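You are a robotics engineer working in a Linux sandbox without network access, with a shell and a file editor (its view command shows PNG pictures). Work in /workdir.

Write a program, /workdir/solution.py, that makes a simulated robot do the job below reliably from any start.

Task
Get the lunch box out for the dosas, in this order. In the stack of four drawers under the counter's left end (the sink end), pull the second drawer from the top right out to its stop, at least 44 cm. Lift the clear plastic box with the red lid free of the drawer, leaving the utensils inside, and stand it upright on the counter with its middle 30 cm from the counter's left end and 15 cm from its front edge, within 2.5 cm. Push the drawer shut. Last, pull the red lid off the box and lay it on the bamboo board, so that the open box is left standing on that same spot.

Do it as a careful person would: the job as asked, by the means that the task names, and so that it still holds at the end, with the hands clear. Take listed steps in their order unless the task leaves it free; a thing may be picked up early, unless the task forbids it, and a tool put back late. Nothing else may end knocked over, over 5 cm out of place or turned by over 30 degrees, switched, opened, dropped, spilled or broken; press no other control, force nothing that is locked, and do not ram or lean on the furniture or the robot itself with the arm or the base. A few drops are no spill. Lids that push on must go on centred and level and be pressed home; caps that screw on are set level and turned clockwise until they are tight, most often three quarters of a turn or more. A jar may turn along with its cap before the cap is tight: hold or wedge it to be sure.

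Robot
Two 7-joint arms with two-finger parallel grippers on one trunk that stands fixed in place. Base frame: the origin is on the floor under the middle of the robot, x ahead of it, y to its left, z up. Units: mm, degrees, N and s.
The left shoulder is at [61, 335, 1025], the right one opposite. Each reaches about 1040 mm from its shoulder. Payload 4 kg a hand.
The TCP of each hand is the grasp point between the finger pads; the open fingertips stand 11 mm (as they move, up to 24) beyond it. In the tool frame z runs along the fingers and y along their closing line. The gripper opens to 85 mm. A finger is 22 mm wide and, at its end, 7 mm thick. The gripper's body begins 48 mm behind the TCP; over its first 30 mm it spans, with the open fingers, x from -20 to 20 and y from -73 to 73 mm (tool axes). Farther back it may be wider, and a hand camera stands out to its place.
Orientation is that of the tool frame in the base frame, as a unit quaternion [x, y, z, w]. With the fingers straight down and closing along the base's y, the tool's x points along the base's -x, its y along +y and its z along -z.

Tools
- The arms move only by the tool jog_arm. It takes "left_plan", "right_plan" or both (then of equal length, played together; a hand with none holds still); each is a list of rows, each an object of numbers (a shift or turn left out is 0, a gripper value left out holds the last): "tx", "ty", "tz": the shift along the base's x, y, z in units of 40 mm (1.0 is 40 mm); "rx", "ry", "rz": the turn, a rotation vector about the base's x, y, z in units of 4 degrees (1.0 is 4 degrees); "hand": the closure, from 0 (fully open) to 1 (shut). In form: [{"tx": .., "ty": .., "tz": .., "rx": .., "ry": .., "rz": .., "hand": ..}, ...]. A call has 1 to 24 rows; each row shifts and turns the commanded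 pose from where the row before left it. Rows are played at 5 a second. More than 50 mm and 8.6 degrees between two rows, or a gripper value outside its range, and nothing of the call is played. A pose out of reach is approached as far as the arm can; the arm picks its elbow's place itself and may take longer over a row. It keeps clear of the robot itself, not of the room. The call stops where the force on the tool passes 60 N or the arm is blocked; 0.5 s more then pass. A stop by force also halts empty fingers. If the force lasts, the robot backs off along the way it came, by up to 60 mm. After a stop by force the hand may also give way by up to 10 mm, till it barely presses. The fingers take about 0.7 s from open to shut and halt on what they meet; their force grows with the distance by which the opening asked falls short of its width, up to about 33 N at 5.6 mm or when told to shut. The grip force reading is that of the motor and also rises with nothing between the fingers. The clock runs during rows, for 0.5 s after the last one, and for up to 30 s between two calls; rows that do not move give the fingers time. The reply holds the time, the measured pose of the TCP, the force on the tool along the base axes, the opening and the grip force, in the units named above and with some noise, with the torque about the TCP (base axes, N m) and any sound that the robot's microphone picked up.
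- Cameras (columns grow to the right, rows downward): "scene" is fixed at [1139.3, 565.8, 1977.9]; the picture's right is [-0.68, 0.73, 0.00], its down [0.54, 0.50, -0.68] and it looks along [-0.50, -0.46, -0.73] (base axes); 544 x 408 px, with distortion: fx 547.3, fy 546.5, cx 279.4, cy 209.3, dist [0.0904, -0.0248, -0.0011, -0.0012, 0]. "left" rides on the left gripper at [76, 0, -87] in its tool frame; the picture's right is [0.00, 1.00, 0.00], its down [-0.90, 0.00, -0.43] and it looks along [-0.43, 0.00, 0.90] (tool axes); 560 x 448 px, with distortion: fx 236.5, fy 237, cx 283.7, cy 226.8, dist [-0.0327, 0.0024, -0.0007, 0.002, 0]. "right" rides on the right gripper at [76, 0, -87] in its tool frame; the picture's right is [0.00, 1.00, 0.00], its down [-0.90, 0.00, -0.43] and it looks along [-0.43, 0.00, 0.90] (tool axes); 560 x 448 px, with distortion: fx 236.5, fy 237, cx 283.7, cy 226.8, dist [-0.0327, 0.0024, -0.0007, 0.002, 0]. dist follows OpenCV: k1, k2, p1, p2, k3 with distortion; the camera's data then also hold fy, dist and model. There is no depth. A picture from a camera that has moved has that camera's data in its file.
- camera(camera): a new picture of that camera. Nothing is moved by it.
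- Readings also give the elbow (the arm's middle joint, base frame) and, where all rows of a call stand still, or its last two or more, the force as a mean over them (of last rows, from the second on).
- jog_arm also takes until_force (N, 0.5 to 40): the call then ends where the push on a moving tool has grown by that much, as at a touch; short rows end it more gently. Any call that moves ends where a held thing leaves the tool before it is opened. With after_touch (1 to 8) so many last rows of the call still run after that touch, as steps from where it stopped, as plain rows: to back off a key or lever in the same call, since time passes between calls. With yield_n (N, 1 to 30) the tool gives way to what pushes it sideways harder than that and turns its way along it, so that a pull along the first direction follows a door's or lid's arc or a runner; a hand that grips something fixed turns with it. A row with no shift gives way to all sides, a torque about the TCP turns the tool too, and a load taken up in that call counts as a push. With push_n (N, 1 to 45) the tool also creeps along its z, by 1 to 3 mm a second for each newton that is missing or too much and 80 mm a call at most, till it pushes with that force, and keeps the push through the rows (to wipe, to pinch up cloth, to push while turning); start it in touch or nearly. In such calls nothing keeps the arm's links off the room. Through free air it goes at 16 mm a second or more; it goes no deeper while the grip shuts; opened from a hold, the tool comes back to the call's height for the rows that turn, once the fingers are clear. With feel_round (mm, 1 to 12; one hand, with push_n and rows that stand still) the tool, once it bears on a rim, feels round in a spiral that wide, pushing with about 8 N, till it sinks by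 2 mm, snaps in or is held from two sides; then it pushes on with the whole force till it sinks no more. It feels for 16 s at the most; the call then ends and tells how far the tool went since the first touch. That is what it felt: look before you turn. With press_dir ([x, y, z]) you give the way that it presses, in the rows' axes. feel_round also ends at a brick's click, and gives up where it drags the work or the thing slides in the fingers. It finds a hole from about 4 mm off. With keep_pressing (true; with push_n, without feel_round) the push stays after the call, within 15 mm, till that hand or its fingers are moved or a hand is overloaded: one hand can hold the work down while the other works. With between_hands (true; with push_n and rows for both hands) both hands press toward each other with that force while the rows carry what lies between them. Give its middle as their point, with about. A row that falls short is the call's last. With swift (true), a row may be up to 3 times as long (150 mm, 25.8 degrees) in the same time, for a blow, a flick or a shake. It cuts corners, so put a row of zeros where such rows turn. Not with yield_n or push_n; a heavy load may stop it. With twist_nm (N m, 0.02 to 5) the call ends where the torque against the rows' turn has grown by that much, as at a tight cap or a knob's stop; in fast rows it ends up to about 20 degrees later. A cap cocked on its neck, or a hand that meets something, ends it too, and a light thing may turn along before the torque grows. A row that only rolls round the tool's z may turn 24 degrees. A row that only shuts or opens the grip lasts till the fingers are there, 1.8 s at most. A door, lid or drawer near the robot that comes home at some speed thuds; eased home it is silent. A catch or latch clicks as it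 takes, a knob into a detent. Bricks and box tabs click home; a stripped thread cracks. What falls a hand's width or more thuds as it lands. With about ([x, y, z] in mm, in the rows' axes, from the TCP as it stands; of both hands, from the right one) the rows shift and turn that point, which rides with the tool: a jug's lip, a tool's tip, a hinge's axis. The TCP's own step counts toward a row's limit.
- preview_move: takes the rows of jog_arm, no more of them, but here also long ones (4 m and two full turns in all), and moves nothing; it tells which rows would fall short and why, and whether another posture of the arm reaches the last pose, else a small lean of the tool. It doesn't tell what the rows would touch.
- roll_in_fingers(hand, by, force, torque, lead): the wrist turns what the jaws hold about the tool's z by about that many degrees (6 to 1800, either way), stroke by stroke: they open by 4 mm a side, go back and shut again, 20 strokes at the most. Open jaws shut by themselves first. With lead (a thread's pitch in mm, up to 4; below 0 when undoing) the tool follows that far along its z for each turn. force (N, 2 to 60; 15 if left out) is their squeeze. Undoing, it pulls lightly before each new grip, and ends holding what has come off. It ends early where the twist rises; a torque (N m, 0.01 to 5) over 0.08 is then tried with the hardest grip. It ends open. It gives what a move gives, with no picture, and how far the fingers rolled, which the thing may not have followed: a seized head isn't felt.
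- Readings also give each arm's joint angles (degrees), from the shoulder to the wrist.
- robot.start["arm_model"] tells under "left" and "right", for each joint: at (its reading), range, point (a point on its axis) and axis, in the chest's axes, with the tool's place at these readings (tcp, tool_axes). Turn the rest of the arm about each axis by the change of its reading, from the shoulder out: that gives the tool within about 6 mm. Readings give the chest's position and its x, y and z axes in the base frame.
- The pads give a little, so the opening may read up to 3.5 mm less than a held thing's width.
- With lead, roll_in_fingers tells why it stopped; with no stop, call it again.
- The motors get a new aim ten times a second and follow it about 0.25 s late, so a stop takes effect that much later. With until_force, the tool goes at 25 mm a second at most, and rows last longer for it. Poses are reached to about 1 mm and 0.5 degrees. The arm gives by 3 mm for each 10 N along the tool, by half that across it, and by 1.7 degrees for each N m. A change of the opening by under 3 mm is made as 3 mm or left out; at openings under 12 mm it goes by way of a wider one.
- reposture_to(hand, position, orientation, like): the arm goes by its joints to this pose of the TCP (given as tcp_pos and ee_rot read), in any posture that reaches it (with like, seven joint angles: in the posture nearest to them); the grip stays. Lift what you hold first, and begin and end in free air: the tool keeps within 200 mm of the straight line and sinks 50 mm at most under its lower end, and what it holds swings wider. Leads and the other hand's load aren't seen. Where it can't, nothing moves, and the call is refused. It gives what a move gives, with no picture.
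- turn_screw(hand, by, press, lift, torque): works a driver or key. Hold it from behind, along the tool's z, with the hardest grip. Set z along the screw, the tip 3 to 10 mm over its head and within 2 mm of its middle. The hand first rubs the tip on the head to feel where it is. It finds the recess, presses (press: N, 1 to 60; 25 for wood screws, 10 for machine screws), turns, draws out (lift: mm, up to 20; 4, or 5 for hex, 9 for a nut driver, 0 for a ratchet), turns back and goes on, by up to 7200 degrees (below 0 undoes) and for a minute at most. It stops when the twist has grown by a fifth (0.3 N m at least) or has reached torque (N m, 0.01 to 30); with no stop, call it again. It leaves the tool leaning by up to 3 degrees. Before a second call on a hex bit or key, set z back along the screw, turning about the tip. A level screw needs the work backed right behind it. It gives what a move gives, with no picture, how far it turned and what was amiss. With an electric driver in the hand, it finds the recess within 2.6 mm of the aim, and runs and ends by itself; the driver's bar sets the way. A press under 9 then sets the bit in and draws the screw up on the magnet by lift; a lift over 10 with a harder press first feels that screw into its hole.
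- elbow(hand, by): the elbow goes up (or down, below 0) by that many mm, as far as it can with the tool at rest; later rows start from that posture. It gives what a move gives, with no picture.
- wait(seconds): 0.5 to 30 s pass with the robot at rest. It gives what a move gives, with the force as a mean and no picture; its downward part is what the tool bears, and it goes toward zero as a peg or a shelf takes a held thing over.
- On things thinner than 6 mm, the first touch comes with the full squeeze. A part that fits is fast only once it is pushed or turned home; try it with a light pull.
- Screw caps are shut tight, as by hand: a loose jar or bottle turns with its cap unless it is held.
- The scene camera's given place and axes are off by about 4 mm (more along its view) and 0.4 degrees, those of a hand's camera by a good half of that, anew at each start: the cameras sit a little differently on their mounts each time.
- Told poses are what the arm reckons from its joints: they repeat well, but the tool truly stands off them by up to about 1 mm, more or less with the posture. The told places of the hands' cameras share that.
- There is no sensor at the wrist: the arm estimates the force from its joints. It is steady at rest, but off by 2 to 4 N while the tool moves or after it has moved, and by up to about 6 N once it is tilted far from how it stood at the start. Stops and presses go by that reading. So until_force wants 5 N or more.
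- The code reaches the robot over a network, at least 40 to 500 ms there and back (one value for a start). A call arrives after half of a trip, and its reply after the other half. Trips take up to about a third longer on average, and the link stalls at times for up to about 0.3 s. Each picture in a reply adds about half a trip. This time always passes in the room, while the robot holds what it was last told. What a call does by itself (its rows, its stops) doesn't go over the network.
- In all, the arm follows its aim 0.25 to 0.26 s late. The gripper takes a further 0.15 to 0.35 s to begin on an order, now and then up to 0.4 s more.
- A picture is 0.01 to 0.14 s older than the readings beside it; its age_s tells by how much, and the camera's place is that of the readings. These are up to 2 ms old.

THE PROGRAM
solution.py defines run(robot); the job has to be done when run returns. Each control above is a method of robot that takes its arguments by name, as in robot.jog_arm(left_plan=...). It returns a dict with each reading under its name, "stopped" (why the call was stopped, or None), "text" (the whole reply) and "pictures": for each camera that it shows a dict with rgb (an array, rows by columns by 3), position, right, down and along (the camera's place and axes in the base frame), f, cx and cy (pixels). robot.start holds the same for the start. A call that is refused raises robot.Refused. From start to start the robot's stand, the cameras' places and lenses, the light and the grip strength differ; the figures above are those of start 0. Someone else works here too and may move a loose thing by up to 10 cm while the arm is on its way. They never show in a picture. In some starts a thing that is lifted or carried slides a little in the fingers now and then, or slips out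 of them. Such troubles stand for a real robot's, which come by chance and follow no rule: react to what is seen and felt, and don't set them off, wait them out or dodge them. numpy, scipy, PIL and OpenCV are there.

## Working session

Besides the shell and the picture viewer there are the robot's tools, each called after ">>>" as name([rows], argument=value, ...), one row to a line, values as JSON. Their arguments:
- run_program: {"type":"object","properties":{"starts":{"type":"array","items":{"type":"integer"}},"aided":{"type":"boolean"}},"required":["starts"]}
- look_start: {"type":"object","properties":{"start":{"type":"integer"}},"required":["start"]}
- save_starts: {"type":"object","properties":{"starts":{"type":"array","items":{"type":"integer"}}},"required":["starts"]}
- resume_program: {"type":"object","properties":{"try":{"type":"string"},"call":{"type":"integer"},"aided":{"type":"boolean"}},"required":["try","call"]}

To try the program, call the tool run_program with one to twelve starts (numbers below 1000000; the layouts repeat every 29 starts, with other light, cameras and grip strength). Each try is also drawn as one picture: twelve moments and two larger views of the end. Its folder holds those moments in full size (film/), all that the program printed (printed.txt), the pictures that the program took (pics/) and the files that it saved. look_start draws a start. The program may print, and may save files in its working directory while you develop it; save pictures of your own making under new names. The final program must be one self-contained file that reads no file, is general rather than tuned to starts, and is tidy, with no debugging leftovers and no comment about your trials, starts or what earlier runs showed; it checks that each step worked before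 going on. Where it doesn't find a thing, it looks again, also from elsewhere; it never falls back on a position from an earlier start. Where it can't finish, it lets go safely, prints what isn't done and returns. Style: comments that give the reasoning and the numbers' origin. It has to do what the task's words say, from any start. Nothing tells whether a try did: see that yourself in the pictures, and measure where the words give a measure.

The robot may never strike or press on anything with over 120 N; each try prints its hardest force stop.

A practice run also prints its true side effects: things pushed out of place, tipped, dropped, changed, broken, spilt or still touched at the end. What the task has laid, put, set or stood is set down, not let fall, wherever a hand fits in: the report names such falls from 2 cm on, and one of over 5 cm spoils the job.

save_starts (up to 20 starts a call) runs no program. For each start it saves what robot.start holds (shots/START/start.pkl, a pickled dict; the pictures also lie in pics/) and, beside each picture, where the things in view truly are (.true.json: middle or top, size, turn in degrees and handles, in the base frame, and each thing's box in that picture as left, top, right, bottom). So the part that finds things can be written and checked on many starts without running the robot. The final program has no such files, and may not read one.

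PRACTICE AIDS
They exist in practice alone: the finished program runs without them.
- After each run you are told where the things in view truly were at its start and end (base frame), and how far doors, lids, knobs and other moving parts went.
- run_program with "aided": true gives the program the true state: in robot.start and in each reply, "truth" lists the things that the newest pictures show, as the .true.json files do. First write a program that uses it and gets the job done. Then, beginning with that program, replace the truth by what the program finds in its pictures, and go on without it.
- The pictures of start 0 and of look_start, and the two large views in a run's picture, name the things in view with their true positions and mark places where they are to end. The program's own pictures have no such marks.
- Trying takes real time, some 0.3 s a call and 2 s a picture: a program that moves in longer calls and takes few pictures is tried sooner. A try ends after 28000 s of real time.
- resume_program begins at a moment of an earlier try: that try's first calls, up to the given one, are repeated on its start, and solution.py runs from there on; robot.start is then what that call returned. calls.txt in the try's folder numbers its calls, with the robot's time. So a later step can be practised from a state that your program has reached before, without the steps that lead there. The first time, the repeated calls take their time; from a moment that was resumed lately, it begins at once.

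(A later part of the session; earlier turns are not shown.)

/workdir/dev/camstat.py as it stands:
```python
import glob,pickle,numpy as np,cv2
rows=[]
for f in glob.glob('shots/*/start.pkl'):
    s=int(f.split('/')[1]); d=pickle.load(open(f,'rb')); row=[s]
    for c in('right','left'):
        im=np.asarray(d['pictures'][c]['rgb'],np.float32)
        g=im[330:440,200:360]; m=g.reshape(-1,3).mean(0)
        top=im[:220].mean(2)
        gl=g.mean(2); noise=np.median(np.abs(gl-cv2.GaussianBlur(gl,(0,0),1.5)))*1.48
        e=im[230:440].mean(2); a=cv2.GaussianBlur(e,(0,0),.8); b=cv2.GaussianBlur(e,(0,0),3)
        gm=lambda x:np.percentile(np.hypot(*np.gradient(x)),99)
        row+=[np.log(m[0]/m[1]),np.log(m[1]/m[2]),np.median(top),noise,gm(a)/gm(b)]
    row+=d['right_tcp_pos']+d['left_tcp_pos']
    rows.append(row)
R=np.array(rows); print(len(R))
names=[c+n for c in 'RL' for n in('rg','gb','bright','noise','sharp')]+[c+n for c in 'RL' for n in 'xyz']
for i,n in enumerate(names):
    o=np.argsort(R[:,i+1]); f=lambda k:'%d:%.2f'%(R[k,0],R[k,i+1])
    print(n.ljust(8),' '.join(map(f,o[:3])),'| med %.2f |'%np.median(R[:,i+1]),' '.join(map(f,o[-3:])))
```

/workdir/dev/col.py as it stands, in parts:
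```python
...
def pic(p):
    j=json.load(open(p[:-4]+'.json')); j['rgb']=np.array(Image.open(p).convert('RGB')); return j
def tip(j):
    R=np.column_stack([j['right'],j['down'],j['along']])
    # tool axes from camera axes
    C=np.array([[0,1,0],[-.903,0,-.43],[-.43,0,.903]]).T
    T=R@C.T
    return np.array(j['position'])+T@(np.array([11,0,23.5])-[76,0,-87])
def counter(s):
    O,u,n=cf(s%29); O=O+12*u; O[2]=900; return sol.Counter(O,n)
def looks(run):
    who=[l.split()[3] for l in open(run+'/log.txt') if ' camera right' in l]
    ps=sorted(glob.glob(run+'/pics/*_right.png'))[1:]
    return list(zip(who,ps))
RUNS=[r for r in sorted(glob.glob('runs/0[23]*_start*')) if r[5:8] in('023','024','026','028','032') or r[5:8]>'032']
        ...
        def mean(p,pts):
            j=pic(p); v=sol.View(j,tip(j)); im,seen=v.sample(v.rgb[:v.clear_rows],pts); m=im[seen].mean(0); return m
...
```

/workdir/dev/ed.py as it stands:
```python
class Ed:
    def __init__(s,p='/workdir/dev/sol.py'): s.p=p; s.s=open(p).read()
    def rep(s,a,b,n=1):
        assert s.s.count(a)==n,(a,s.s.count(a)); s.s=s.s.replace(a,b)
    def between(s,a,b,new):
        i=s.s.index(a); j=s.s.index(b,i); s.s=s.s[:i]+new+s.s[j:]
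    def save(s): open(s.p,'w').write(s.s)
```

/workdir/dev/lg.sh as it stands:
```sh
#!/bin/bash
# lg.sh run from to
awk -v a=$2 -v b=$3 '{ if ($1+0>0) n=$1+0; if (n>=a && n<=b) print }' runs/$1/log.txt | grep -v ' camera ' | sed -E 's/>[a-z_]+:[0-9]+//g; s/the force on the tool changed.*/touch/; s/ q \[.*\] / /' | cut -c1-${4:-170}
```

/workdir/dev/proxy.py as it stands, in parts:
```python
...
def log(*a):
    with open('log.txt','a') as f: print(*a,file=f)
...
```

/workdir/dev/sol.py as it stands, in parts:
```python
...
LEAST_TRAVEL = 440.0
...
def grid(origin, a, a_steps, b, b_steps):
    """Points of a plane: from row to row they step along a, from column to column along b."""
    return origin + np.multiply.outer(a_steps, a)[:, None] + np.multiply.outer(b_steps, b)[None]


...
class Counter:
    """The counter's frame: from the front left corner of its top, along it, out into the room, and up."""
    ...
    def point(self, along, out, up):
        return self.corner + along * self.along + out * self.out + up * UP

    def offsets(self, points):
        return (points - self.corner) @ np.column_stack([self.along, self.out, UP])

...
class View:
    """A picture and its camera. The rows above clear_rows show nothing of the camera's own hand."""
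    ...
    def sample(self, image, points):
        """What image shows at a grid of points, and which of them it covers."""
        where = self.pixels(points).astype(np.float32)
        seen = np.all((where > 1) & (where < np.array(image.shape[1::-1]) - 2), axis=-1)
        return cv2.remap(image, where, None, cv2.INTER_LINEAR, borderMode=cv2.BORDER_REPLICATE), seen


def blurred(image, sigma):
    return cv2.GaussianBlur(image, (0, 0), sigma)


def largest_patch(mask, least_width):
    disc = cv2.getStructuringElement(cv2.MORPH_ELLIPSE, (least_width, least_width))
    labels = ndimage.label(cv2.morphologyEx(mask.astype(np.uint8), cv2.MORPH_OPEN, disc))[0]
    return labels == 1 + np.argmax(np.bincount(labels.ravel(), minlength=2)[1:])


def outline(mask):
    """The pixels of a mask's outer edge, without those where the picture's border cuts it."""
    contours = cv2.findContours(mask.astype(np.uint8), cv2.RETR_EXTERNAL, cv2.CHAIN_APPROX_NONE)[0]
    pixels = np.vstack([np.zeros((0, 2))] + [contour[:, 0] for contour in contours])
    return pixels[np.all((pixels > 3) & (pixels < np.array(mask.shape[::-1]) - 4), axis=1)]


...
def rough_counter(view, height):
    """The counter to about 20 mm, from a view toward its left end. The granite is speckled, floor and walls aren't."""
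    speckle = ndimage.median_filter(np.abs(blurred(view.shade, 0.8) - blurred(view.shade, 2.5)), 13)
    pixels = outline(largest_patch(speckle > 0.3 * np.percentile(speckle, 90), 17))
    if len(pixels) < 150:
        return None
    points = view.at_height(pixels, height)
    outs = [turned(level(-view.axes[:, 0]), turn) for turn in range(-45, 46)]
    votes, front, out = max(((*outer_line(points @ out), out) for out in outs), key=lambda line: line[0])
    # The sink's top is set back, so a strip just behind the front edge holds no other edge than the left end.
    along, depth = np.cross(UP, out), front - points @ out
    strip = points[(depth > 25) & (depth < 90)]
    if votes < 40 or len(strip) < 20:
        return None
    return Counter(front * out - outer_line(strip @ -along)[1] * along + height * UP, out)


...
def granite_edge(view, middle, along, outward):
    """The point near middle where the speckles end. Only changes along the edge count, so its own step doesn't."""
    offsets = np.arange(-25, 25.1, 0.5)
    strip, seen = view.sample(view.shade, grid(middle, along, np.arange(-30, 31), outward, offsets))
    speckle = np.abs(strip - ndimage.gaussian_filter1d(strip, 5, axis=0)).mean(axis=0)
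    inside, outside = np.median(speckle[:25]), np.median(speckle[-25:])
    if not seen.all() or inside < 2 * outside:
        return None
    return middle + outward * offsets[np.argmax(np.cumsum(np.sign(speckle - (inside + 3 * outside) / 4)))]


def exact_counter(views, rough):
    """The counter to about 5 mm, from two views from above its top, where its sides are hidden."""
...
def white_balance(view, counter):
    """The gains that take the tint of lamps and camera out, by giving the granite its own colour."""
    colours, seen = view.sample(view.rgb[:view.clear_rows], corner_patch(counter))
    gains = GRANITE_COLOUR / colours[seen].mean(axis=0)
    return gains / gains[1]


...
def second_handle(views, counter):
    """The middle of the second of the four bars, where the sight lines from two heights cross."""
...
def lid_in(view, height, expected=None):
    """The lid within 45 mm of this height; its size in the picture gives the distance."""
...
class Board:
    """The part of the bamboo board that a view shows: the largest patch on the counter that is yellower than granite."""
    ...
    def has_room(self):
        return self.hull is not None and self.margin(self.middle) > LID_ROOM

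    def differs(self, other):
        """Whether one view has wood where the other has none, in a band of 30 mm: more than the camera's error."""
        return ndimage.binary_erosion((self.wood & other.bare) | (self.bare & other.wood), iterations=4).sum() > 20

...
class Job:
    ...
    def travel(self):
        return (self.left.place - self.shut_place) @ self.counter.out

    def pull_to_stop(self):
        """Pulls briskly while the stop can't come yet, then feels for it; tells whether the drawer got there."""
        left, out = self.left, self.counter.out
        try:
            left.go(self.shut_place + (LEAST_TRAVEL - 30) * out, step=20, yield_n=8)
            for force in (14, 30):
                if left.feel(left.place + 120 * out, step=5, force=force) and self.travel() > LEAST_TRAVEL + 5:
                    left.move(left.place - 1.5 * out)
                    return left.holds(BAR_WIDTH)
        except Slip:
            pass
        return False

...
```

>>> run_program(starts=[444,33,17,410,490,447,423,489,454,467,20,309])

```text
start 444: the program ran to its end; ended at 163 s after 93 calls; force stops 0; side effects: none; picture: runs/038_start444/film.png
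truly, at the start (base frame, mm): second left drawer unit drawer middle [848.0, -259.0, 636.0], slid to 0.0 (shut 0.0, open 475.0); counter front strip top [206.0, -643.0, 900.0], turned -140.0 degrees
truly, at the end (base frame, mm): second left drawer unit drawer middle [848.0, -259.0, 636.0], slid to 0.0 (shut 0.0, open 475.0); food box middle [766.0, -212.0, 930.0], turned 160.0 degrees; counter front strip top [206.0, -643.0, 900.0], turned -140.0 degrees; lid middle [618.0, -681.0, 936.0], turned 148.0 degrees; water jug middle [852.0, -421.0, 972.0], turned 60.0 degrees; bamboo board middle [624.0, -685.0, 909.0], turned -140.0 degrees; top left drawer unit drawer middle [848.0, -259.0, 780.0], slid to 0.0 (shut 0.0, open 475.0)
truly, parts that move: second left drawer unit drawer slides from 0 (shut) to 475 (open) mm: 0 at the start, 0 to 475 on the way, 0 at the end; kitchen scale tare button slides from 0 (shut) to 2 (open) mm: -0 at the start, -0 to -0 on the way, -0 at the end; top left drawer unit drawer slides from 0 (shut) to 475 (open) mm: 0 at the start, 0 to 0 on the way, 0 at the end; third left drawer unit drawer slides from 0 (shut) to 475 (open) mm: 0 at the start, 0 to 0 on the way, 0 at the end; left pan cupboard door turns from 0 (shut) to 108 (open) degrees: 0 at the start, 0 to 0 on the way, 0 at the end; dial turns from 0 (shut) to 355 (open) degrees: 0 at the start, 0 to 0 on the way, 0 at the end
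Done: the open box stands on its spot, the drawer is shut and the lid lies on the board.
spot [ 761. -210.]

start 33: the program ran to its end; ended at 189 s after 93 calls; force stops 0; side effects: none; picture: runs/038_start33/film.png
truly, at the start (base frame, mm): second left drawer unit drawer middle [838.0, -13.0, 636.0], slid to 0.0 (shut 0.0, open 475.0); counter front strip top [293.0, -526.0, 900.0], turned -128.0 degrees
truly, at the end (base frame, mm): second left drawer unit drawer middle [838.0, -13.0, 636.0], slid to -0.0 (shut 0.0, open 475.0); food box middle [748.0, 11.0, 930.0], turned 177.0 degrees; counter front strip top [293.0, -526.0, 900.0], turned -128.0 degrees; lid middle [707.0, -470.0, 936.0], turned 168.0 degrees; water jug middle [876.0, -170.0, 972.0], turned 72.0 degrees; bamboo board middle [710.0, -476.0, 909.0], turned -128.0 degrees; top left drawer unit drawer middle [838.0, -13.0, 780.0], slid to 0.0 (shut 0.0, open 475.0)
truly, parts that move: second left drawer unit drawer slides from 0 (shut) to 475 (open) mm: 0 at the start, 0 to 462.9 on the way, -0 at the end; kitchen scale tare button slides from 0 (shut) to 2 (open) mm: -0 at the start, -0 to -0 on the way, -0 at the end; top left drawer unit drawer slides from 0 (shut) to 475 (open) mm: 0 at the start, 0 to 0 on the way, 0 at the end; third left drawer unit drawer slides from 0 (shut) to 475 (open) mm: 0 at the start, 0 to 0 on the way, 0 at the end; left pan cupboard door turns from 0 (shut) to 108 (open) degrees: 0 at the start, 0 to 0 on the way, 0 at the end; dial turns from 0 (shut) to 355 (open) degrees: 0 at the start, 0 to 0 on the way, 0 at the end
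Done: the open box stands on its spot, the drawer is shut and the lid lies on the board.
spot [742.  12.]

start 17: the program ran to its end; ended at 185 s after 94 calls; force stops 0; side effects: none; picture: runs/038_start17/film.png
truly, at the start (base frame, mm): second left drawer unit drawer middle [890.0, -29.0, 636.0], slid to 0.0 (shut 0.0, open 475.0); counter front strip top [345.0, -542.0, 900.0], turned -128.0 degrees
truly, at the end (base frame, mm): second left drawer unit drawer middle [890.0, -29.0, 636.0], slid to 0.0 (shut 0.0, open 475.0); food box middle [797.0, -3.0, 930.0], turned 174.0 degrees; counter front strip top [345.0, -542.0, 900.0], turned -128.0 degrees; lid middle [759.0, -478.0, 936.0], turned 168.0 degrees; water jug middle [929.0, -186.0, 972.0], turned 72.0 degrees; bamboo board middle [763.0, -493.0, 909.0], turned -128.0 degrees; top left drawer unit drawer middle [890.0, -29.0, 780.0], slid to 0.0 (shut 0.0, open 475.0)
truly, parts that move: second left drawer unit drawer slides from 0 (shut) to 475 (open) mm: 0 at the start, 0 to 475 on the way, 0 at the end; kitchen scale tare button slides from 0 (shut) to 2 (open) mm: -0 at the start, -0 to -0 on the way, -0 at the end; top left drawer unit drawer slides from 0 (shut) to 475 (open) mm: 0 at the start, 0 to 0 on the way, 0 at the end; third left drawer unit drawer slides from 0 (shut) to 475 (open) mm: 0 at the start, 0 to 0 on the way, 0 at the end; left pan cupboard door turns from 0 (shut) to 108 (open) degrees: 0 at the start, 0 to 0 on the way, 0 at the end
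Done: the open box stands on its spot, the drawer is shut and the lid lies on the board.
spot [792.  -4.]

start 410: the program ran to its end; ended at 171 s after 94 calls; force stops 0; side effects: none; picture: runs/038_start410/film.png
truly, at the start (base frame, mm): second left drawer unit drawer middle [838.0, -12.0, 636.0], slid to 0.0 (shut 0.0, open 475.0); counter front strip top [293.0, -526.0, 900.0], turned -128.0 degrees
truly, at the end (base frame, mm): second left drawer unit drawer middle [838.0, -12.0, 636.0], slid to -0.0 (shut 0.0, open 475.0); food box middle [747.0, 14.0, 930.0], turned 178.0 degrees; counter front strip top [293.0, -526.0, 900.0], turned -128.0 degrees; lid middle [707.0, -468.0, 936.0], turned 168.0 degrees; water jug middle [876.0, -170.0, 972.0], turned 72.0 degrees; bamboo board middle [710.0, -476.0, 909.0], turned -128.0 degrees; top left drawer unit drawer middle [838.0, -12.0, 780.0], slid to 0.0 (shut 0.0, open 475.0)
truly, parts that move: second left drawer unit drawer slides from 0 (shut) to 475 (open) mm: 0 at the start, 0 to 463.2 on the way, -0 at the end; kitchen scale tare button slides from 0 (shut) to 2 (open) mm: -0 at the start, -0 to -0 on the way, -0 at the end; top left drawer unit drawer slides from 0 (shut) to 475 (open) mm: 0 at the start, 0 to 0 on the way, 0 at the end; third left drawer unit drawer slides from 0 (shut) to 475 (open) mm: 0 at the start, 0 to 0 on the way, 0 at the end; left pan cupboard door turns from 0 (shut) to 108 (open) degrees: 0 at the start, 0 to 0 on the way, 0 at the end
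Done: the open box stands on its spot, the drawer is shut and the lid lies on the board.
spot [740.  14.]

start 490: the program ran to its end; ended at 208 s after 95 calls; force stops 0; side effects: none; picture: runs/038_start490/film.png
truly, at the start (base frame, mm): second left drawer unit drawer middle [842.0, -7.0, 636.0], slid to 0.0 (shut 0.0, open 475.0); counter front strip top [295.0, -519.0, 900.0], turned -128.0 degrees
truly, at the end (base frame, mm): second left drawer unit drawer middle [842.0, -7.0, 636.0], slid to 0.3 (shut 0.0, open 475.0); food box middle [747.0, 27.0, 930.0], turned 177.0 degrees; counter front strip top [295.0, -519.0, 900.0], turned -128.0 degrees; water jug middle [880.0, -165.0, 972.0], turned 72.0 degrees; lid middle [716.0, -465.0, 936.0], turned 168.0 degrees; bamboo board middle [713.0, -471.0, 909.0], turned -128.0 degrees; top left drawer unit drawer middle [842.0, -7.0, 780.0], slid to 0.0 (shut 0.0, open 475.0)
truly, parts that move: second left drawer unit drawer slides from 0 (shut) to 475 (open) mm: 0 at the start, 0 to 469.1 on the way, 0.3 at the end; kitchen scale tare button slides from 0 (shut) to 2 (open) mm: -0 at the start, -0 to -0 on the way, -0 at the end; top left drawer unit drawer slides from 0 (shut) to 475 (open) mm: 0 at the start, 0 to 0 on the way, 0 at the end; third left drawer unit drawer slides from 0 (shut) to 475 (open) mm: 0 at the start, 0 to 0 on the way, 0 at the end; left pan cupboard door turns from 0 (shut) to 108 (open) degrees: 0 at the start, 0 to 0 on the way, 0 at the end
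Done: the open box stands on its spot, the drawer is shut and the lid lies on the board.
spot [741.  24.]

start 447: the program ran to its end; ended at 179 s after 93 calls; force stops 0; side effects: none; picture: runs/038_start447/film.png
truly, at the start (base frame, mm): second left drawer unit drawer middle [838.0, -236.0, 636.0], slid to 0.0 (shut 0.0, open 475.0); counter front strip top [202.0, -630.0, 900.0], turned -140.0 degrees
truly, at the end (base frame, mm): second left drawer unit drawer middle [838.0, -236.0, 636.0], slid to -0.0 (shut 0.0, open 475.0); food box middle [754.0, -188.0, 930.0], turned 162.0 degrees; counter front strip top [202.0, -630.0, 900.0], turned -140.0 degrees; lid middle [621.0, -658.0, 936.0], turned 149.0 degrees; water jug middle [845.0, -398.0, 972.0], turned 60.0 degrees; bamboo board middle [621.0, -665.0, 909.0], turned -140.0 degrees; top left drawer unit drawer middle [838.0, -236.0, 780.0], slid to 0.0 (shut 0.0, open 475.0)
truly, parts that move: second left drawer unit drawer slides from 0 (shut) to 475 (open) mm: 0 at the start, 0 to 475 on the way, -0 at the end; kitchen scale tare button slides from 0 (shut) to 2 (open) mm: -0 at the start, -0 to -0 on the way, -0 at the end; top left drawer unit drawer slides from 0 (shut) to 475 (open) mm: 0 at the start, 0 to 0 on the way, 0 at the end; third left drawer unit drawer slides from 0 (shut) to 475 (open) mm: 0 at the start, 0 to 0 on the way, 0 at the end; left pan cupboard door turns from 0 (shut) to 108 (open) degrees: 0 at the start, 0 to 0 on the way, 0 at the end
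Done: the open box stands on its spot, the drawer is shut and the lid lies on the board.
spot [ 749. -188.]

start 423: the program ran to its end; ended at 184 s after 94 calls; force stops 0; side effects: none; picture: runs/038_start423/film.png
truly, at the start (base frame, mm): second left drawer unit drawer middle [890.0, -29.0, 636.0], slid to 0.0 (shut 0.0, open 475.0)
truly, at the end (base frame, mm): second left drawer unit drawer middle [890.0, -29.0, 636.0], slid to 0.0 (shut 0.0, open 475.0); food box middle [799.0, 1.0, 930.0], turned 174.0 degrees; counter front strip top [345.0, -542.0, 900.0], turned -128.0 degrees; lid middle [764.0, -488.0, 936.0], turned 168.0 degrees; water jug middle [929.0, -186.0, 972.0], turned 72.0 degrees; bamboo board middle [763.0, -493.0, 909.0], turned -128.0 degrees; top left drawer unit drawer middle [890.0, -29.0, 780.0], slid to 0.0 (shut 0.0, open 475.0)
truly, parts that move: second left drawer unit drawer slides from 0 (shut) to 475 (open) mm: 0 at the start, 0 to 475 on the way, 0 at the end; kitchen scale tare button slides from 0 (shut) to 2 (open) mm: -0 at the start, -0 to -0 on the way, -0 at the end; top left drawer unit drawer slides from 0 (shut) to 475 (open) mm: 0 at the start, 0 to 0 on the way, 0 at the end; third left drawer unit drawer slides from 0 (shut) to 475 (open) mm: 0 at the start, 0 to 0 on the way, 0 at the end; left pan cupboard door turns from 0 (shut) to 108 (open) degrees: 0 at the start, 0 to 0 on the way, 0 at the end; dial turns from 0 (shut) to 355 (open) degrees: 0 at the start, 0 to 0 on the way, 0 at the end
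Done: the open box stands on its spot, the drawer is shut and the lid lies on the board.
spot [793.  -2.]

start 489: the program ran to its end; ended at 174 s after 93 calls; force stops 0; side effects: none; picture: runs/038_start489/film.png
truly, at the start (base frame, mm): second left drawer unit drawer middle [842.0, -56.0, 636.0], slid to 0.0 (shut 0.0, open 475.0)
truly, at the end (base frame, mm): second left drawer unit drawer middle [842.0, -56.0, 636.0], slid to 0.0 (shut 0.0, open 475.0); food box middle [752.0, -22.0, 930.0], turned 175.0 degrees; counter front strip top [286.0, -557.0, 900.0], turned -129.0 degrees; lid middle [706.0, -509.0, 936.0], turned 165.0 degrees; water jug middle [877.0, -214.0, 972.0], turned 71.0 degrees; bamboo board middle [704.0, -517.0, 909.0], turned -129.0 degrees; top left drawer unit drawer middle [842.0, -56.0, 780.0], slid to 0.0 (shut 0.0, open 475.0)
truly, parts that move: second left drawer unit drawer slides from 0 (shut) to 475 (open) mm: 0 at the start, 0 to 475 on the way, 0 at the end; kitchen scale tare button slides from 0 (shut) to 2 (open) mm: -0 at the start, -0 to -0 on the way, -0 at the end; top left drawer unit drawer slides from 0 (shut) to 475 (open) mm: 0 at the start, 0 to 0 on the way, 0 at the end; third left drawer unit drawer slides from 0 (shut) to 475 (open) mm: 0 at the start, 0 to 0 on the way, 0 at the end; left pan cupboard door turns from 0 (shut) to 108 (open) degrees: 0 at the start, 0 to 0 on the way, 0 at the end
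Done: the open box stands on its spot, the drawer is shut and the lid lies on the board.
spot [747. -25.]

start 454: the program ran to its end; ended at 168 s after 94 calls; force stops 0; side effects: none; picture: runs/038_start454/film.png
truly, at the start (base frame, mm): second left drawer unit drawer middle [892.0, -211.0, 636.0], slid to 0.0 (shut 0.0, open 475.0)
truly, at the end (base frame, mm): second left drawer unit drawer middle [892.0, -211.0, 636.0], slid to 0.1 (shut 0.0, open 475.0); food box middle [808.0, -165.0, 930.0], turned 163.0 degrees; counter front strip top [244.0, -586.0, 900.0], turned -141.0 degrees; lid middle [662.0, -630.0, 936.0], turned 154.0 degrees; water jug middle [894.0, -373.0, 972.0], turned 59.0 degrees; bamboo board middle [661.0, -634.0, 909.0], turned -141.0 degrees; top left drawer unit drawer middle [892.0, -211.0, 780.0], slid to 0.0 (shut 0.0, open 475.0)
truly, parts that move: second left drawer unit drawer slides from 0 (shut) to 475 (open) mm: 0 at the start, 0 to 475 on the way, 0.1 at the end; kitchen scale tare button slides from 0 (shut) to 2 (open) mm: -0 at the start, -0 to -0 on the way, -0 at the end; top left drawer unit drawer slides from 0 (shut) to 475 (open) mm: 0 at the start, 0 to 0 on the way, 0 at the end; third left drawer unit drawer slides from 0 (shut) to 475 (open) mm: 0 at the start, 0 to 0 on the way, 0 at the end; left pan cupboard door turns from 0 (shut) to 108 (open) degrees: 0 at the start, 0 to 0 on the way, 0 at the end; blender speed dial turns from 0 (shut) to 120 (open) degrees: 0 at the start, 0 to 0 on the way, 0 at the end; dial turns from 0 (shut) to 355 (open) degrees: 0 at the start, 0 to 0 on the way, 0 at the end
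Done: the open box stands on its spot, the drawer is shut and the lid lies on the board.
spot [ 804. -164.]

start 467: the program ran to its end; ended at 175 s after 94 calls; force stops 0; side effects: none; picture: runs/038_start467/film.png
truly, at the start (base frame, mm): second left drawer unit drawer middle [873.0, -96.0, 636.0], slid to 0.0 (shut 0.0, open 475.0); counter front strip top [298.0, -576.0, 900.0], turned -131.0 degrees
truly, at the end (base frame, mm): second left drawer unit drawer middle [873.0, -96.0, 636.0], slid to -0.0 (shut 0.0, open 475.0); food box middle [782.0, -63.0, 930.0], turned 171.0 degrees; counter front strip top [298.0, -576.0, 900.0], turned -131.0 degrees; lid middle [713.0, -550.0, 936.0], turned 161.0 degrees; water jug middle [902.0, -255.0, 972.0], turned 69.0 degrees; bamboo board middle [718.0, -552.0, 909.0], turned -131.0 degrees; top left drawer unit drawer middle [873.0, -96.0, 780.0], slid to 0.0 (shut 0.0, open 475.0)
truly, parts that move: second left drawer unit drawer slides from 0 (shut) to 475 (open) mm: 0 at the start, 0 to 475 on the way, -0 at the end; kitchen scale tare button slides from 0 (shut) to 2 (open) mm: -0 at the start, -0 to -0 on the way, -0 at the end; top left drawer unit drawer slides from 0 (shut) to 475 (open) mm: 0 at the start, 0 to 0 on the way, 0 at the end; third left drawer unit drawer slides from 0 (shut) to 475 (open) mm: 0 at the start, 0 to 0 on the way, 0 at the end; left pan cupboard door turns from 0 (shut) to 108 (open) degrees: 0 at the start, 0 to 0 on the way, 0 at the end; blender speed dial turns from 0 (shut) to 120 (open) degrees: 0 at the start, 0 to 0 on the way, 0 at the end; dial turns from 0 (shut) to 355 (open) degrees: 0 at the start, 0 to 0 on the way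, 0 at the end
Done: the open box stands on its spot, the drawer is shut and the lid lies on the board.
spot [778. -62.]

start 20: the program ran to its end; ended at 170 s after 93 calls; force stops 0; side effects: none; picture: runs/038_start20/film.png
truly, at the start (base frame, mm): second left drawer unit drawer middle [807.0, -286.0, 636.0], slid to 0.0 (shut 0.0, open 475.0); counter front strip top [155.0, -654.0, 900.0], turned -142.0 degrees; water jug middle [807.0, -448.0, 972.0], turned 58.0 degrees; bamboo board middle [572.0, -706.0, 909.0], turned -142.0 degrees
truly, at the end (base frame, mm): second left drawer unit drawer middle [807.0, -286.0, 636.0], slid to -0.0 (shut 0.0, open 475.0); food box middle [727.0, -237.0, 930.0], turned 158.0 degrees; counter front strip top [155.0, -654.0, 900.0], turned -142.0 degrees; water jug middle [807.0, -448.0, 972.0], turned 58.0 degrees; lid middle [579.0, -702.0, 936.0], turned 144.0 degrees; bamboo board middle [572.0, -706.0, 909.0], turned -142.0 degrees; top left drawer unit drawer middle [807.0, -286.0, 780.0], slid to 0.0 (shut 0.0, open 475.0)
truly, parts that move: second left drawer unit drawer slides from 0 (shut) to 475 (open) mm: 0 at the start, 0 to 475 on the way, -0 at the end; kitchen scale tare button slides from 0 (shut) to 2 (open) mm: -0 at the start, -0 to -0 on the way, -0 at the end; top left drawer unit drawer slides from 0 (shut) to 475 (open) mm: 0 at the start, 0 to 0 on the way, 0 at the end; third left drawer unit drawer slides from 0 (shut) to 475 (open) mm: 0 at the start, 0 to 0 on the way, 0 at the end; left pan cupboard door turns from 0 (shut) to 108 (open) degrees: 0 at the start, 0 to 0 on the way, 0 at the end; dial turns from 0 (shut) to 355 (open) degrees: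 0 at the start, 0 to 0 on the way, 0 at the end
Done: the open box stands on its spot, the drawer is shut and the lid lies on the board.
spot [ 720. -235.]

start 309: the program ran to its end; ended at 164 s after 94 calls; force stops 0; side effects: none; picture: runs/038_start309/film.png
truly, at the start (base frame, mm): second left drawer unit drawer middle [892.0, -211.0, 636.0], slid to 0.0 (shut 0.0, open 475.0)
truly, at the end (base frame, mm): second left drawer unit drawer middle [892.0, -211.0, 636.0], slid to 0.4 (shut 0.0, open 475.0); food box middle [808.0, -166.0, 930.0], turned 163.0 degrees; counter front strip top [244.0, -586.0, 900.0], turned -141.0 degrees; lid middle [660.0, -625.0, 936.0], turned 154.0 degrees; water jug middle [894.0, -373.0, 972.0], turned 59.0 degrees; bamboo board middle [661.0, -634.0, 909.0], turned -141.0 degrees; top left drawer unit drawer middle [892.0, -211.0, 780.0], slid to 0.0 (shut 0.0, open 475.0)
truly, parts that move: second left drawer unit drawer slides from 0 (shut) to 475 (open) mm: 0 at the start, 0 to 475 on the way, 0.4 at the end; kitchen scale tare button slides from 0 (shut) to 2 (open) mm: -0 at the start, -0 to -0 on the way, -0 at the end; top left drawer unit drawer slides from 0 (shut) to 475 (open) mm: 0 at the start, 0 to 0 on the way, 0 at the end; third left drawer unit drawer slides from 0 (shut) to 475 (open) mm: 0 at the start, 0 to 0 on the way, 0 at the end; left pan cupboard door turns from 0 (shut) to 108 (open) degrees: 0 at the start, 0 to 0 on the way, 0 at the end; dial turns from 0 (shut) to 355 (open) degrees: 0 at the start, 0 to 0 on the way, 0 at the end
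Done: the open box stands on its spot, the drawer is shut and the lid lies on the board.
spot [ 804. -163.]
```

```bash
cd /workdir; cp dev/sol.py dev/sol_v3.py
python3 - <<'E'
import glob,re,collections,numpy as np
C=collections.Counter()
for r in sorted(glob.glob('runs/0*_start*')):
    if r[5:8] not in('023','024','026','032','038'): continue
    L=open(r+'/log.txt').read().split('\n')
    k=lambda w:[l for l in L if w in l]
    peel=[l for l in k(' R ') if ' peel:' in l]
    C['peel R calls',len(peel)]+=1
    C['pull feels',len([l for l in k('pull_to_stop') if 'until_force' in l])]+=1
    C['shut feels',len([l for l in k('shut_drawer') if 'until_force' in l])]+=1
    C['rim feels',len([l for l in k('take_rim') if 'until_force' in l])]+=1
    C['refused',len(k('REFUSED'))]+=1
    C['short',len(k('out of reach'))]+=1
    C['cams',len(k(' camera '))]+=1
    C['pop',len(k('heard: pop'))]+=1
    C['click',len(k('click'))]+=1
    C['thud',len(k('thud'))]+=1
    C['slideback',len([l for l in k(' L ') if ' peel:' in l and 'until' in l])]+=1
    if k('out of reach') or k('REFUSED'): print(r,[x[:200] for x in k('out of reach')+k('REFUSED')][:1])
for k in sorted(C): print(k,C[k])
E
dev/lg.sh 038_start33 15 26 120;  dev/lg.sh 038_start33 46 52 120
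```

```text
runs/024_start125 ["      ! ['right hand out of reach, approached as far as the arm can: row 8 (row 8: joint 1 at its end (1 is at the shoulder); short by 10.0 mm and 0.0 degrees)']"]
('cams', 15) 1
('cams', 17) 47
('cams', 20) 1
('click', 1) 49
('peel R calls', 2) 49
('pop', 1) 49
('pull feels', 1) 49
('refused', 0) 49
('rim feels', 2) 49
('short', 0) 48
('short', 3) 1
('shut feels', 1) 49
('slideback', 0) 49
('thud', 0) 49
16 t36 open_to:476 L [495.8, 264.5, 679.5] F [-0.7, 4.9, -1.5] w 34.0 
17 t38 take_handle:547 L [617.8, 209.2, 704.5] F [0.1, 5.7, -2.5] w 34.0 
18 t39 take_handle:547 L [627.8, 171.4, 675.1] F [-0.5, 4.2, -1.6] w 34.0 
19 t42 take_handle:548 L [636.9, 141.7, 656.7] F [-1.3, 4.2, -2.8] w 34.0 {'until_force': 6}
20 t44 open_to:476 L [638.2, 140.9, 658.2] F [1.0, 2.7, -0.7] w 11.6 
21 t45 take_handle:553 L [638.2, 140.9, 658.2] F [1.3, 3.3, -0.2] w 11.6 {'yield_n': 6}
22 t50 pull_to_stop:563 L [316.5, 393.1, 658.3] F [1.9, 1.1, 3.1] w 11.6 {'yield_n': 8}
23 t54 pull_to_stop:565 L [273.6, 426.3, 658.1] F [-0.6, 3.0, -0.6] w 11.6 {'until_force': 14}
      ! ["stopped in row 14 (left hand): touch
24 t55 pull_to_stop:566 L [273.6, 426.3, 658.1] F [-5.0, 3.4, 2.4] w 11.6 
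25 t57 open_to:476 R [613.1, -21.6, 1108.2] F [3.4, 3.6, 0.0] w 33.6 
26 t60 cross_over:643 R [361.6, 192.4, 1048.2] F [2.1, 3.0, 2.6] w 33.6 
47 t99 push_home:598 L [605.6, 165.7, 658.1] F [-2.7, 5.1, -2.7] w 11.6 {'yield_n': 8}
48 t103 push_home:602 L [638.0, 140.8, 658.1] F [-1.2, 6.0, -3.0] w 11.6 {'until_force': 12}
      ! ['heard: click', "stopped in row 18 (left hand): touch
49 t105 open_to:476 L [638.7, 140.9, 658.5] F [0.6, 4.1, -2.3] w 34.4 
50 t106 leave_handle:591 L [618.6, 209.2, 706.3] F [-1.2, 2.6, -2.7] w 34.4 
51 t108 find_handle:531 L [495.6, 263.8, 799.0] F [-0.4, 3.7, -3.3] w 34.4 
```

```bash
cd /workdir; cat > dev/stress.py <<'E'
import sys; sys.path.insert(0,'dev')
from col import *
import cv2, collections
from multiprocessing import Pool
def degrade(im,kind,rng):
    im=im.astype(np.float32)
    if kind=='none': return im
    if kind=='red': im=im*[1.2,1,.9]
    if kind=='blue': im=im*[.82,1,1.2]
    if kind=='green': im=im*[.85,1,.85]
    if kind=='magenta': im=im*[1.1,.9,1.1]
    if kind=='dark': im=im*.55+rng.normal(0,3,im.shape)
    if kind=='bright': im=im*1.45
    if kind=='blur': im=cv2.GaussianBlur(im,(0,0),1.2)+rng.normal(0,2,im.shape)
    if kind=='noise': im=im+rng.normal(0,8,im.shape)
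    if kind=='pale': im=im*.7+.3*im.mean(2,keepdims=True)
    return np.clip(im,0,255).astype(np.uint8)
def one(a):
    r,kind=a; rng=np.random.default_rng(1); s=int(r.split('start')[1]); C=counter(s); L=looks(r); out={}
    def V(p,g=1.0):
        j=pic(p); j['rgb']=degrade(j['rgb'],kind,rng); return sol.View(j,tip(j),g)
    sv=[p for w,p in L if w.startswith('survey')]
    ro=sol.rough_counter(V(sv[0]),900)
    out['rough']=np.inf if ro is None else np.linalg.norm(ro.corner-C.corner)
    vs=[V(p) for p in sv[-2:]]
    c=sol.exact_counter(vs,ro if out['rough']<60 else C)
    out['spot']=np.inf if c is None else np.linalg.norm((c.point(295,-150,0)-C.point(295,-150,0))[:2])
    out['top']=np.inf if c is None else abs(c.corner[2]-900)
    c=c or C
    g=sol.white_balance(vs[0],c)
    lp=sorted(glob.glob(r+'/pics/*_left.png'))[1:]
    h=sol.second_handle([V(p) for p in lp[:2]],c); h2=sol.second_handle([V(p) for p in lp[-2:]],c)
    out['handle']=np.inf if h is None else np.linalg.norm(C.offsets(h)[1:]-[3,-247])
    out['h along']=np.inf if h is None else abs(C.offsets(h)[0]-258)
    out['h rep']=np.inf if h is None or h2 is None else abs((h2-h)@c.out)
    e=[];ez=[]
    for w,p in L:
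        if not w.startswith(('find_lid','lid_from','take_rim')): continue
        j=pic(p); dr='stand_box' in w and j['position'][2]<1080 and C.offsets(np.array(j['position']))[1]>150
        z=678 if dr else 942 if 'lay_lid' in w and 'open_box' not in w else 963
        ref=sol.lid_in(sol.View(j,tip(j)),z); l=sol.lid_in(V(p,g),z,None if w.startswith('find_lid') else ref)
        if ref is None: continue
        if w.startswith('find_lid'): out['lid far']=np.inf if l is None else np.linalg.norm(l.middle-ref.middle); continue
        e.append(np.inf if l is None else np.linalg.norm((l.middle-ref.middle)[:2])); ez.append(np.inf if l is None else abs(l.middle[2]-z))
    out['lid']=max(e); out['lid z']=max(ez)
    bs=[sol.Board(V(p,g),c) for w,p in L if w.startswith('find_board')]
    out['board']=max(np.linalg.norm(C.offsets(b.middle)[:2]-[702,-430]) if b.has_room() else np.inf for b in bs)
    ag=[sol.Board(V(p,g),c) for w,p in L if w.startswith(('carry_to_board','lay_lid'))]
    out['differs']=float(any(b.has_room() and b.differs(bs[0]) for b in ag))*np.inf if ag and any(b.has_room() and b.differs(bs[0]) for b in ag) else 0
    return s,out
if __name__=='__main__':
    runs=[r for r in RUNS if r[5:8] in sys.argv[1].split(',') and r not in('runs/032_start309','runs/024_start125')]
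    with Pool(4) as P:
        for kind in sys.argv[2:]:
            res=P.map(one,[(r,kind) for r in runs]); txt=kind.ljust(8)
            for k in res[0][1]:
                v=np.array([o.get(k,0) for _,o in res]); bad=[s for s,o in res if not np.isfinite(o.get(k,0))]
                txt+=' | %s %.0f%s'%(k,v[np.isfinite(v)].max() if np.isfinite(v).any() else -1,' FAIL%s'%(bad if len(bad)<4 else len(bad)) if bad else '')
            print(txt,flush=True)
E
nproc; for r in runs/0{23,24,26,32,38}_*; do n=$(grep -c ' camera ' $r/log.txt); [ $n = 20 ] && echo $r; done; OMP_NUM_THREADS=1 OPENBLAS_NUM_THREADS=1 timeout 560 python3 dev/stress.py 032,038 none red blue green magenta dark bright blur noise pale 2>&1 | grep -v -i warn
```

```text
2
runs/032_start309
none     | rough 20 | spot 6 | top 9 | handle 7 | h along 7 | h rep 2 | lid far 7 | lid 1 | lid z 11 | board 18 | differs 0
red      | rough 20 | spot 6 | top 9 | handle 7 | h along 7 | h rep 2 | lid far 7 | lid 1 | lid z 11 | board 18 | differs 0
blue     | rough 20 | spot 6 | top 9 | handle 7 | h along 7 | h rep 2 | lid far 7 | lid 1 | lid z 11 | board 18 | differs 0
green    | rough 19 | spot 6 | top 9 | handle 7 | h along 7 | h rep 2 | lid far 7 | lid 1 | lid z 11 | board 18 | differs 0
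magenta  | rough 20 | spot 6 | top 9 | handle 7 | h along 7 | h rep 2 | lid far 7 | lid 1 | lid z 11 | board 18 | differs 0
dark     | rough 25 | spot 6 FAIL[444, 447] | top 9 FAIL[444, 447] | handle 7 | h along 7 | h rep 3 | lid far 9 | lid 1 | lid z 11 | board 19 | differs 0
bright   | rough 20 | spot 6 | top 9 | handle 7 | h along 7 | h rep 2 | lid far 6 | lid 1 | lid z 11 | board 79 | differs 0
blur     | rough 107 | spot 6 FAIL4 | top 9 FAIL4 | handle 7 | h along 7 | h rep 2 | lid far 7 | lid 1 | lid z 11 | board 18 | differs 0
noise    | rough 28 | spot 5 FAIL5 | top 9 FAIL5 | handle 7 | h along 7 | h rep 4 FAIL[489] | lid far 8 | lid 1 | lid z 11 | board 18 | differs 0
pale     | rough 20 | spot 6 | top 9 | handle 7 | h along 7 | h rep 2 | lid far 15 | lid 3 | lid z 16 | board 43 | differs 0
```

```bash
cd /workdir; cat > dev/stress2.py <<'E'
import sys; sys.path.insert(0,'dev')
from stress import *
from scipy import ndimage
def mk(sig,ratio,sig2):
    def granite_edge(view, middle, along, outward):
        offsets = np.arange(-25, 25.1, 0.5)
        strip, seen = view.sample(view.shade, sol.grid(middle, along, np.arange(-30, 31), outward, offsets))
        sm=ndimage.gaussian_filter(strip,(sig,sig2)) if sig else strip
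        speckle = np.abs(sm - ndimage.gaussian_filter1d(sm, 5, axis=0)).mean(axis=0)
        inside, outside = np.median(speckle[:25]), np.median(speckle[-25:])
        if not seen.all() or inside < ratio * outside: return None
        return middle + outward * offsets[np.argmax(np.cumsum(np.sign(speckle - (inside + 3 * outside) / 4)))]
    return granite_edge
VAR=[(0,2,0),(1.5,2,0),(1.5,2,2),(1.5,1.5,2),(2,1.5,1)]
def two(a):
    r,kind=a; rng=np.random.default_rng(1); s=int(r.split('start')[1]); C=counter(s); L=looks(r)
    def V(p):
        j=pic(p); j['rgb']=degrade(j['rgb'],kind,rng); return sol.View(j,tip(j))
    sv=[p for w,p in L if w.startswith('survey')]
    ro=sol.rough_counter(V(sv[0]),900); vs=[V(p) for p in sv[-2:]]
    if ro is None or np.linalg.norm(ro.corner-C.corner)>60: ro=C
    ch=sol.counter_height; h=ch(vs,ro); sol.counter_height=lambda *a:h
    if h is None or sol.rough_counter(vs[0],h) is None: print(s,kind,'height',h)
    o=[]
    for v in VAR:
        sol.granite_edge=mk(*v); c=sol.exact_counter(vs,ro)
        o.append([np.nan]*2 if c is None else C.offsets(c.point(295,-150,0))[:2]-[295,-150])
    sol.counter_height=ch
    return o
if __name__=='__main__':
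    runs=[r for r in RUNS if r[5:8] in ('032','038','026')]
    with Pool(2) as P:
        for kind in('none','dark','blur','noise'):
            A=np.array(P.map(two,[(r,kind) for r in runs]))
            print(kind,' | '.join('f%d mean %s max %.0f'%(np.isnan(A[:,i,0]).sum(),np.nanmean(A[:,i],0).round(1),np.nanmax(np.linalg.norm(A[:,i],axis=1))) for i in range(len(VAR))),flush=True)
E
OMP_NUM_THREADS=1 OPENBLAS_NUM_THREADS=1 timeout 560 python3 dev/stress2.py 2>&1 | grep -v -i warn
```

```text
none f0 mean [-0.3  0.1] max 6 | f0 mean [-0.5  0.1] max 6 | f0 mean [-0.6  0.3] max 6 | f0 mean [-0.6  0.3] max 6 | f0 mean [-0.6  0.2] max 6
dark f3 mean [-0.2  0. ] max 10 | f2 mean [-0.5 -0.1] max 6 | f2 mean [-0.4  0.2] max 6 | f2 mean [-0.5  0.2] max 6 | f2 mean [-0.6  0. ] max 6
blur f5 mean [-1.9  0.5] max 9 | f4 mean [-2.4  0.6] max 9 | f3 mean [-2.7  0.9] max 9 | f3 mean [-2.6  0.9] max 9 | f3 mean [-2.6  0.8] max 8
noise f9 mean [ 0.1 -0.2] max 5 | f5 mean [-0.2  0. ] max 6 | f5 mean [-0.2  0.2] max 6 | f4 mean [-0.9  0.2] max 18 | f4 mean [-0.9 -0. ] max 17
```

```bash
cd /workdir; cat > dev/stress3.py <<'E'
import sys; sys.path.insert(0,'dev')
from stress import *
from scipy import ndimage
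import inspect
src=inspect.getsource(sol.rough_counter)
def variant(s1,s2,thr):
    s=src.replace("blurred(view.shade, 0.8) - blurred(view.shade, 2.5)","blurred(view.shade, %g) - blurred(view.shade, %g)"%(s1,s2)).replace("0.3 * np.percentile(speckle, 90)",thr)
    d=dict(vars(sol)); exec(s,d); return d['rough_counter']
P90="np.percentile(speckle, 90)"; P10="np.percentile(speckle, 10)"
VAR=[(0.8,2.5,"0.3*"+P90),(1.2,3,"0.3*"+P90),(0.8,2.5,"0.25*%s+0.75*%s"%(P90,P10)),(1.2,3,"0.25*%s+0.75*%s"%(P90,P10)),(1.0,2.5,"0.3*%s+0.7*%s"%(P90,P10)),(1.2,3,"0.35*%s+0.65*%s"%(P90,P10))]
F=[variant(*v) for v in VAR]
def two(a):
    r,kind=a; rng=np.random.default_rng(1); s=int(r.split('start')[1]); C=counter(s); L=looks(r)
    def V(p):
        j=pic(p); j['rgb']=degrade(j['rgb'],kind,rng); return sol.View(j,tip(j))
    sv=[p for w,p in L if w.startswith('survey')]
    o=[]
    for v in (V(sv[0]),V(sv[-2])):
        cs=[f(v,900) for f in F]
        o.append([999 if c is None else max(np.linalg.norm(c.corner-C.corner),abs(C.offsets(c.point(300,0,0))[1])) for c in cs])
    return o
if __name__=='__main__':
    runs=[r for r in RUNS if r[5:8] in ('032','038','026')]
    with Pool(2) as P:
        for kind in('none','dark','blur','noise','bright'):
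            A=np.array(P.map(two,[(r,kind) for r in runs]))
            print(kind.ljust(6),' | '.join('far %d (%.0f) near %d (%.0f)'%((A[:,0,i]>45).sum(),np.percentile(A[:,0,i],80),(A[:,1,i]>14).sum(),np.percentile(A[:,1,i],80)) for i in range(len(VAR))),flush=True)
E
OMP_NUM_THREADS=1 OPENBLAS_NUM_THREADS=1 timeout 570 python3 dev/stress3.py 2>&1 | grep -v -i warn
```

```text
none   far 0 (16) near 1 (10) | far 1 (15) near 5 (12) | far 0 (13) near 3 (11) | far 2 (17) near 12 (18) | far 0 (15) near 2 (10) | far 0 (14) near 3 (10)
dark   far 0 (16) near 4 (13) | far 3 (18) near 6 (14) | far 0 (15) near 3 (11) | far 3 (18) near 9 (16) | far 0 (17) near 2 (9) | far 0 (15) near 4 (11)
blur   far 2 (20) near 11 (17) | far 6 (35) near 17 (24) | far 2 (18) near 13 (17) | far 9 (71) near 24 (33) | far 1 (17) near 8 (15) | far 2 (19) near 7 (14)
noise  far 1 (18) near 11 (17) | far 4 (19) near 12 (17) | far 0 (16) near 3 (12) | far 2 (19) near 10 (15) | far 0 (16) near 1 (10) | far 0 (18) near 3 (10)
bright far 0 (14) near 1 (10) | far 1 (16) near 5 (12) | far 0 (14) near 3 (11) | far 1 (16) near 10 (17) | far 0 (15) near 2 (10) | far 0 (14) near 3 (10)
```

```bash
cd /workdir; python3 - <<'E'
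import sys; sys.path.insert(0,'dev')
from ed import Ed
e=Ed()
e.rep('''blurred(view.shade, 0.8) - blurred(view.shade, 2.5)), 13)
    pixels = outline(largest_patch(speckle > 0.3 * np.percentile(speckle, 90), 17))
''','''blurred(view.shade, 1.0) - blurred(view.shade, 2.5)), 13)
    grain, granite = np.percentile(speckle, [10, 90])
    pixels = outline(largest_patch(speckle > grain + 0.3 * (granite - grain), 17))
''')
e.rep('''    speckle = np.abs(strip - ndimage.gaussian_filter1d(strip, 5, axis=0)).mean(axis=0)
''','''    # Changes over 1.5 to 5 mm are speckles; finer ones are the camera's grain.
    speckle = np.abs(blurred(strip, 1.5) - ndimage.gaussian_filter(strip, (5, 1.5))).mean(axis=0)
''')
e.rep("self.travel() > LEAST_TRAVEL + 5","self.travel() > LEAST_TRAVEL + 2")
e.save()
E
cat > dev/stress4.py <<'E'
import sys; sys.path.insert(0,'dev')
from stress import *
def two(a):
    r,kind=a; rng=np.random.default_rng(1); s=int(r.split('start')[1]); C=counter(s); L=looks(r)
    def V(p):
        j=pic(p); j['rgb']=degrade(j['rgb'],kind,rng); return sol.View(j,tip(j))
    sv=[p for w,p in L if w.startswith('survey')]
    ro=sol.rough_counter(V(sv[0]),900); vs=[V(p) for p in sv[-2:]]
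    far=999 if ro is None else np.linalg.norm(ro.corner-C.corner)
    if far>60: print(s,kind,'far',round(far)); ro=C
    c=sol.exact_counter(vs,ro)
    if c is None:
        n=sol.rough_counter(vs[0],900); print(s,kind,'fail; near rough',n and C.offsets(n.corner).round(),n and round(np.degrees(np.arcsin(n.along@C.out))))
        return [np.nan]*2
    return C.offsets(c.point(295,-150,0))[:2]-[295,-150]
if __name__=='__main__':
    runs=[r for r in RUNS if r[5:8] in ('024','028','032','038','026')]
    with Pool(2) as P:
        for kind in sys.argv[1:]:
            A=np.array(P.map(two,[(r,kind) for r in runs]))
            print('==',kind,len(A),'fails',np.isnan(A[:,0]).sum(),'mean',np.nanmean(A,0).round(1),'max',np.nanmax(np.linalg.norm(A,axis=1)).round(1),flush=True)
E
OMP_NUM_THREADS=1 OPENBLAS_NUM_THREADS=1 timeout 570 python3 dev/stress4.py none dark blur noise 2>&1 | grep -v -i warn
```

```text
== none 58 fails 0 mean [-0.7  0.5] max 6.1
== dark 58 fails 0 mean [-0.6  0.5] max 6.2
== blur 58 fails 4 mean [-2.3  1.1] max 7.7
== noise 58 fails 0 mean [-1.   0.5] max 22.4
204 blur fail; near rough [-16.   9.   0.] -1
135 blur far 217
154 blur fail; near rough [-17.   7.   0.] -1
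410 blur fail; near rough [-25.   7.   0.] -1
444 blur fail; near rough [-27.   5.   0.] -1
```

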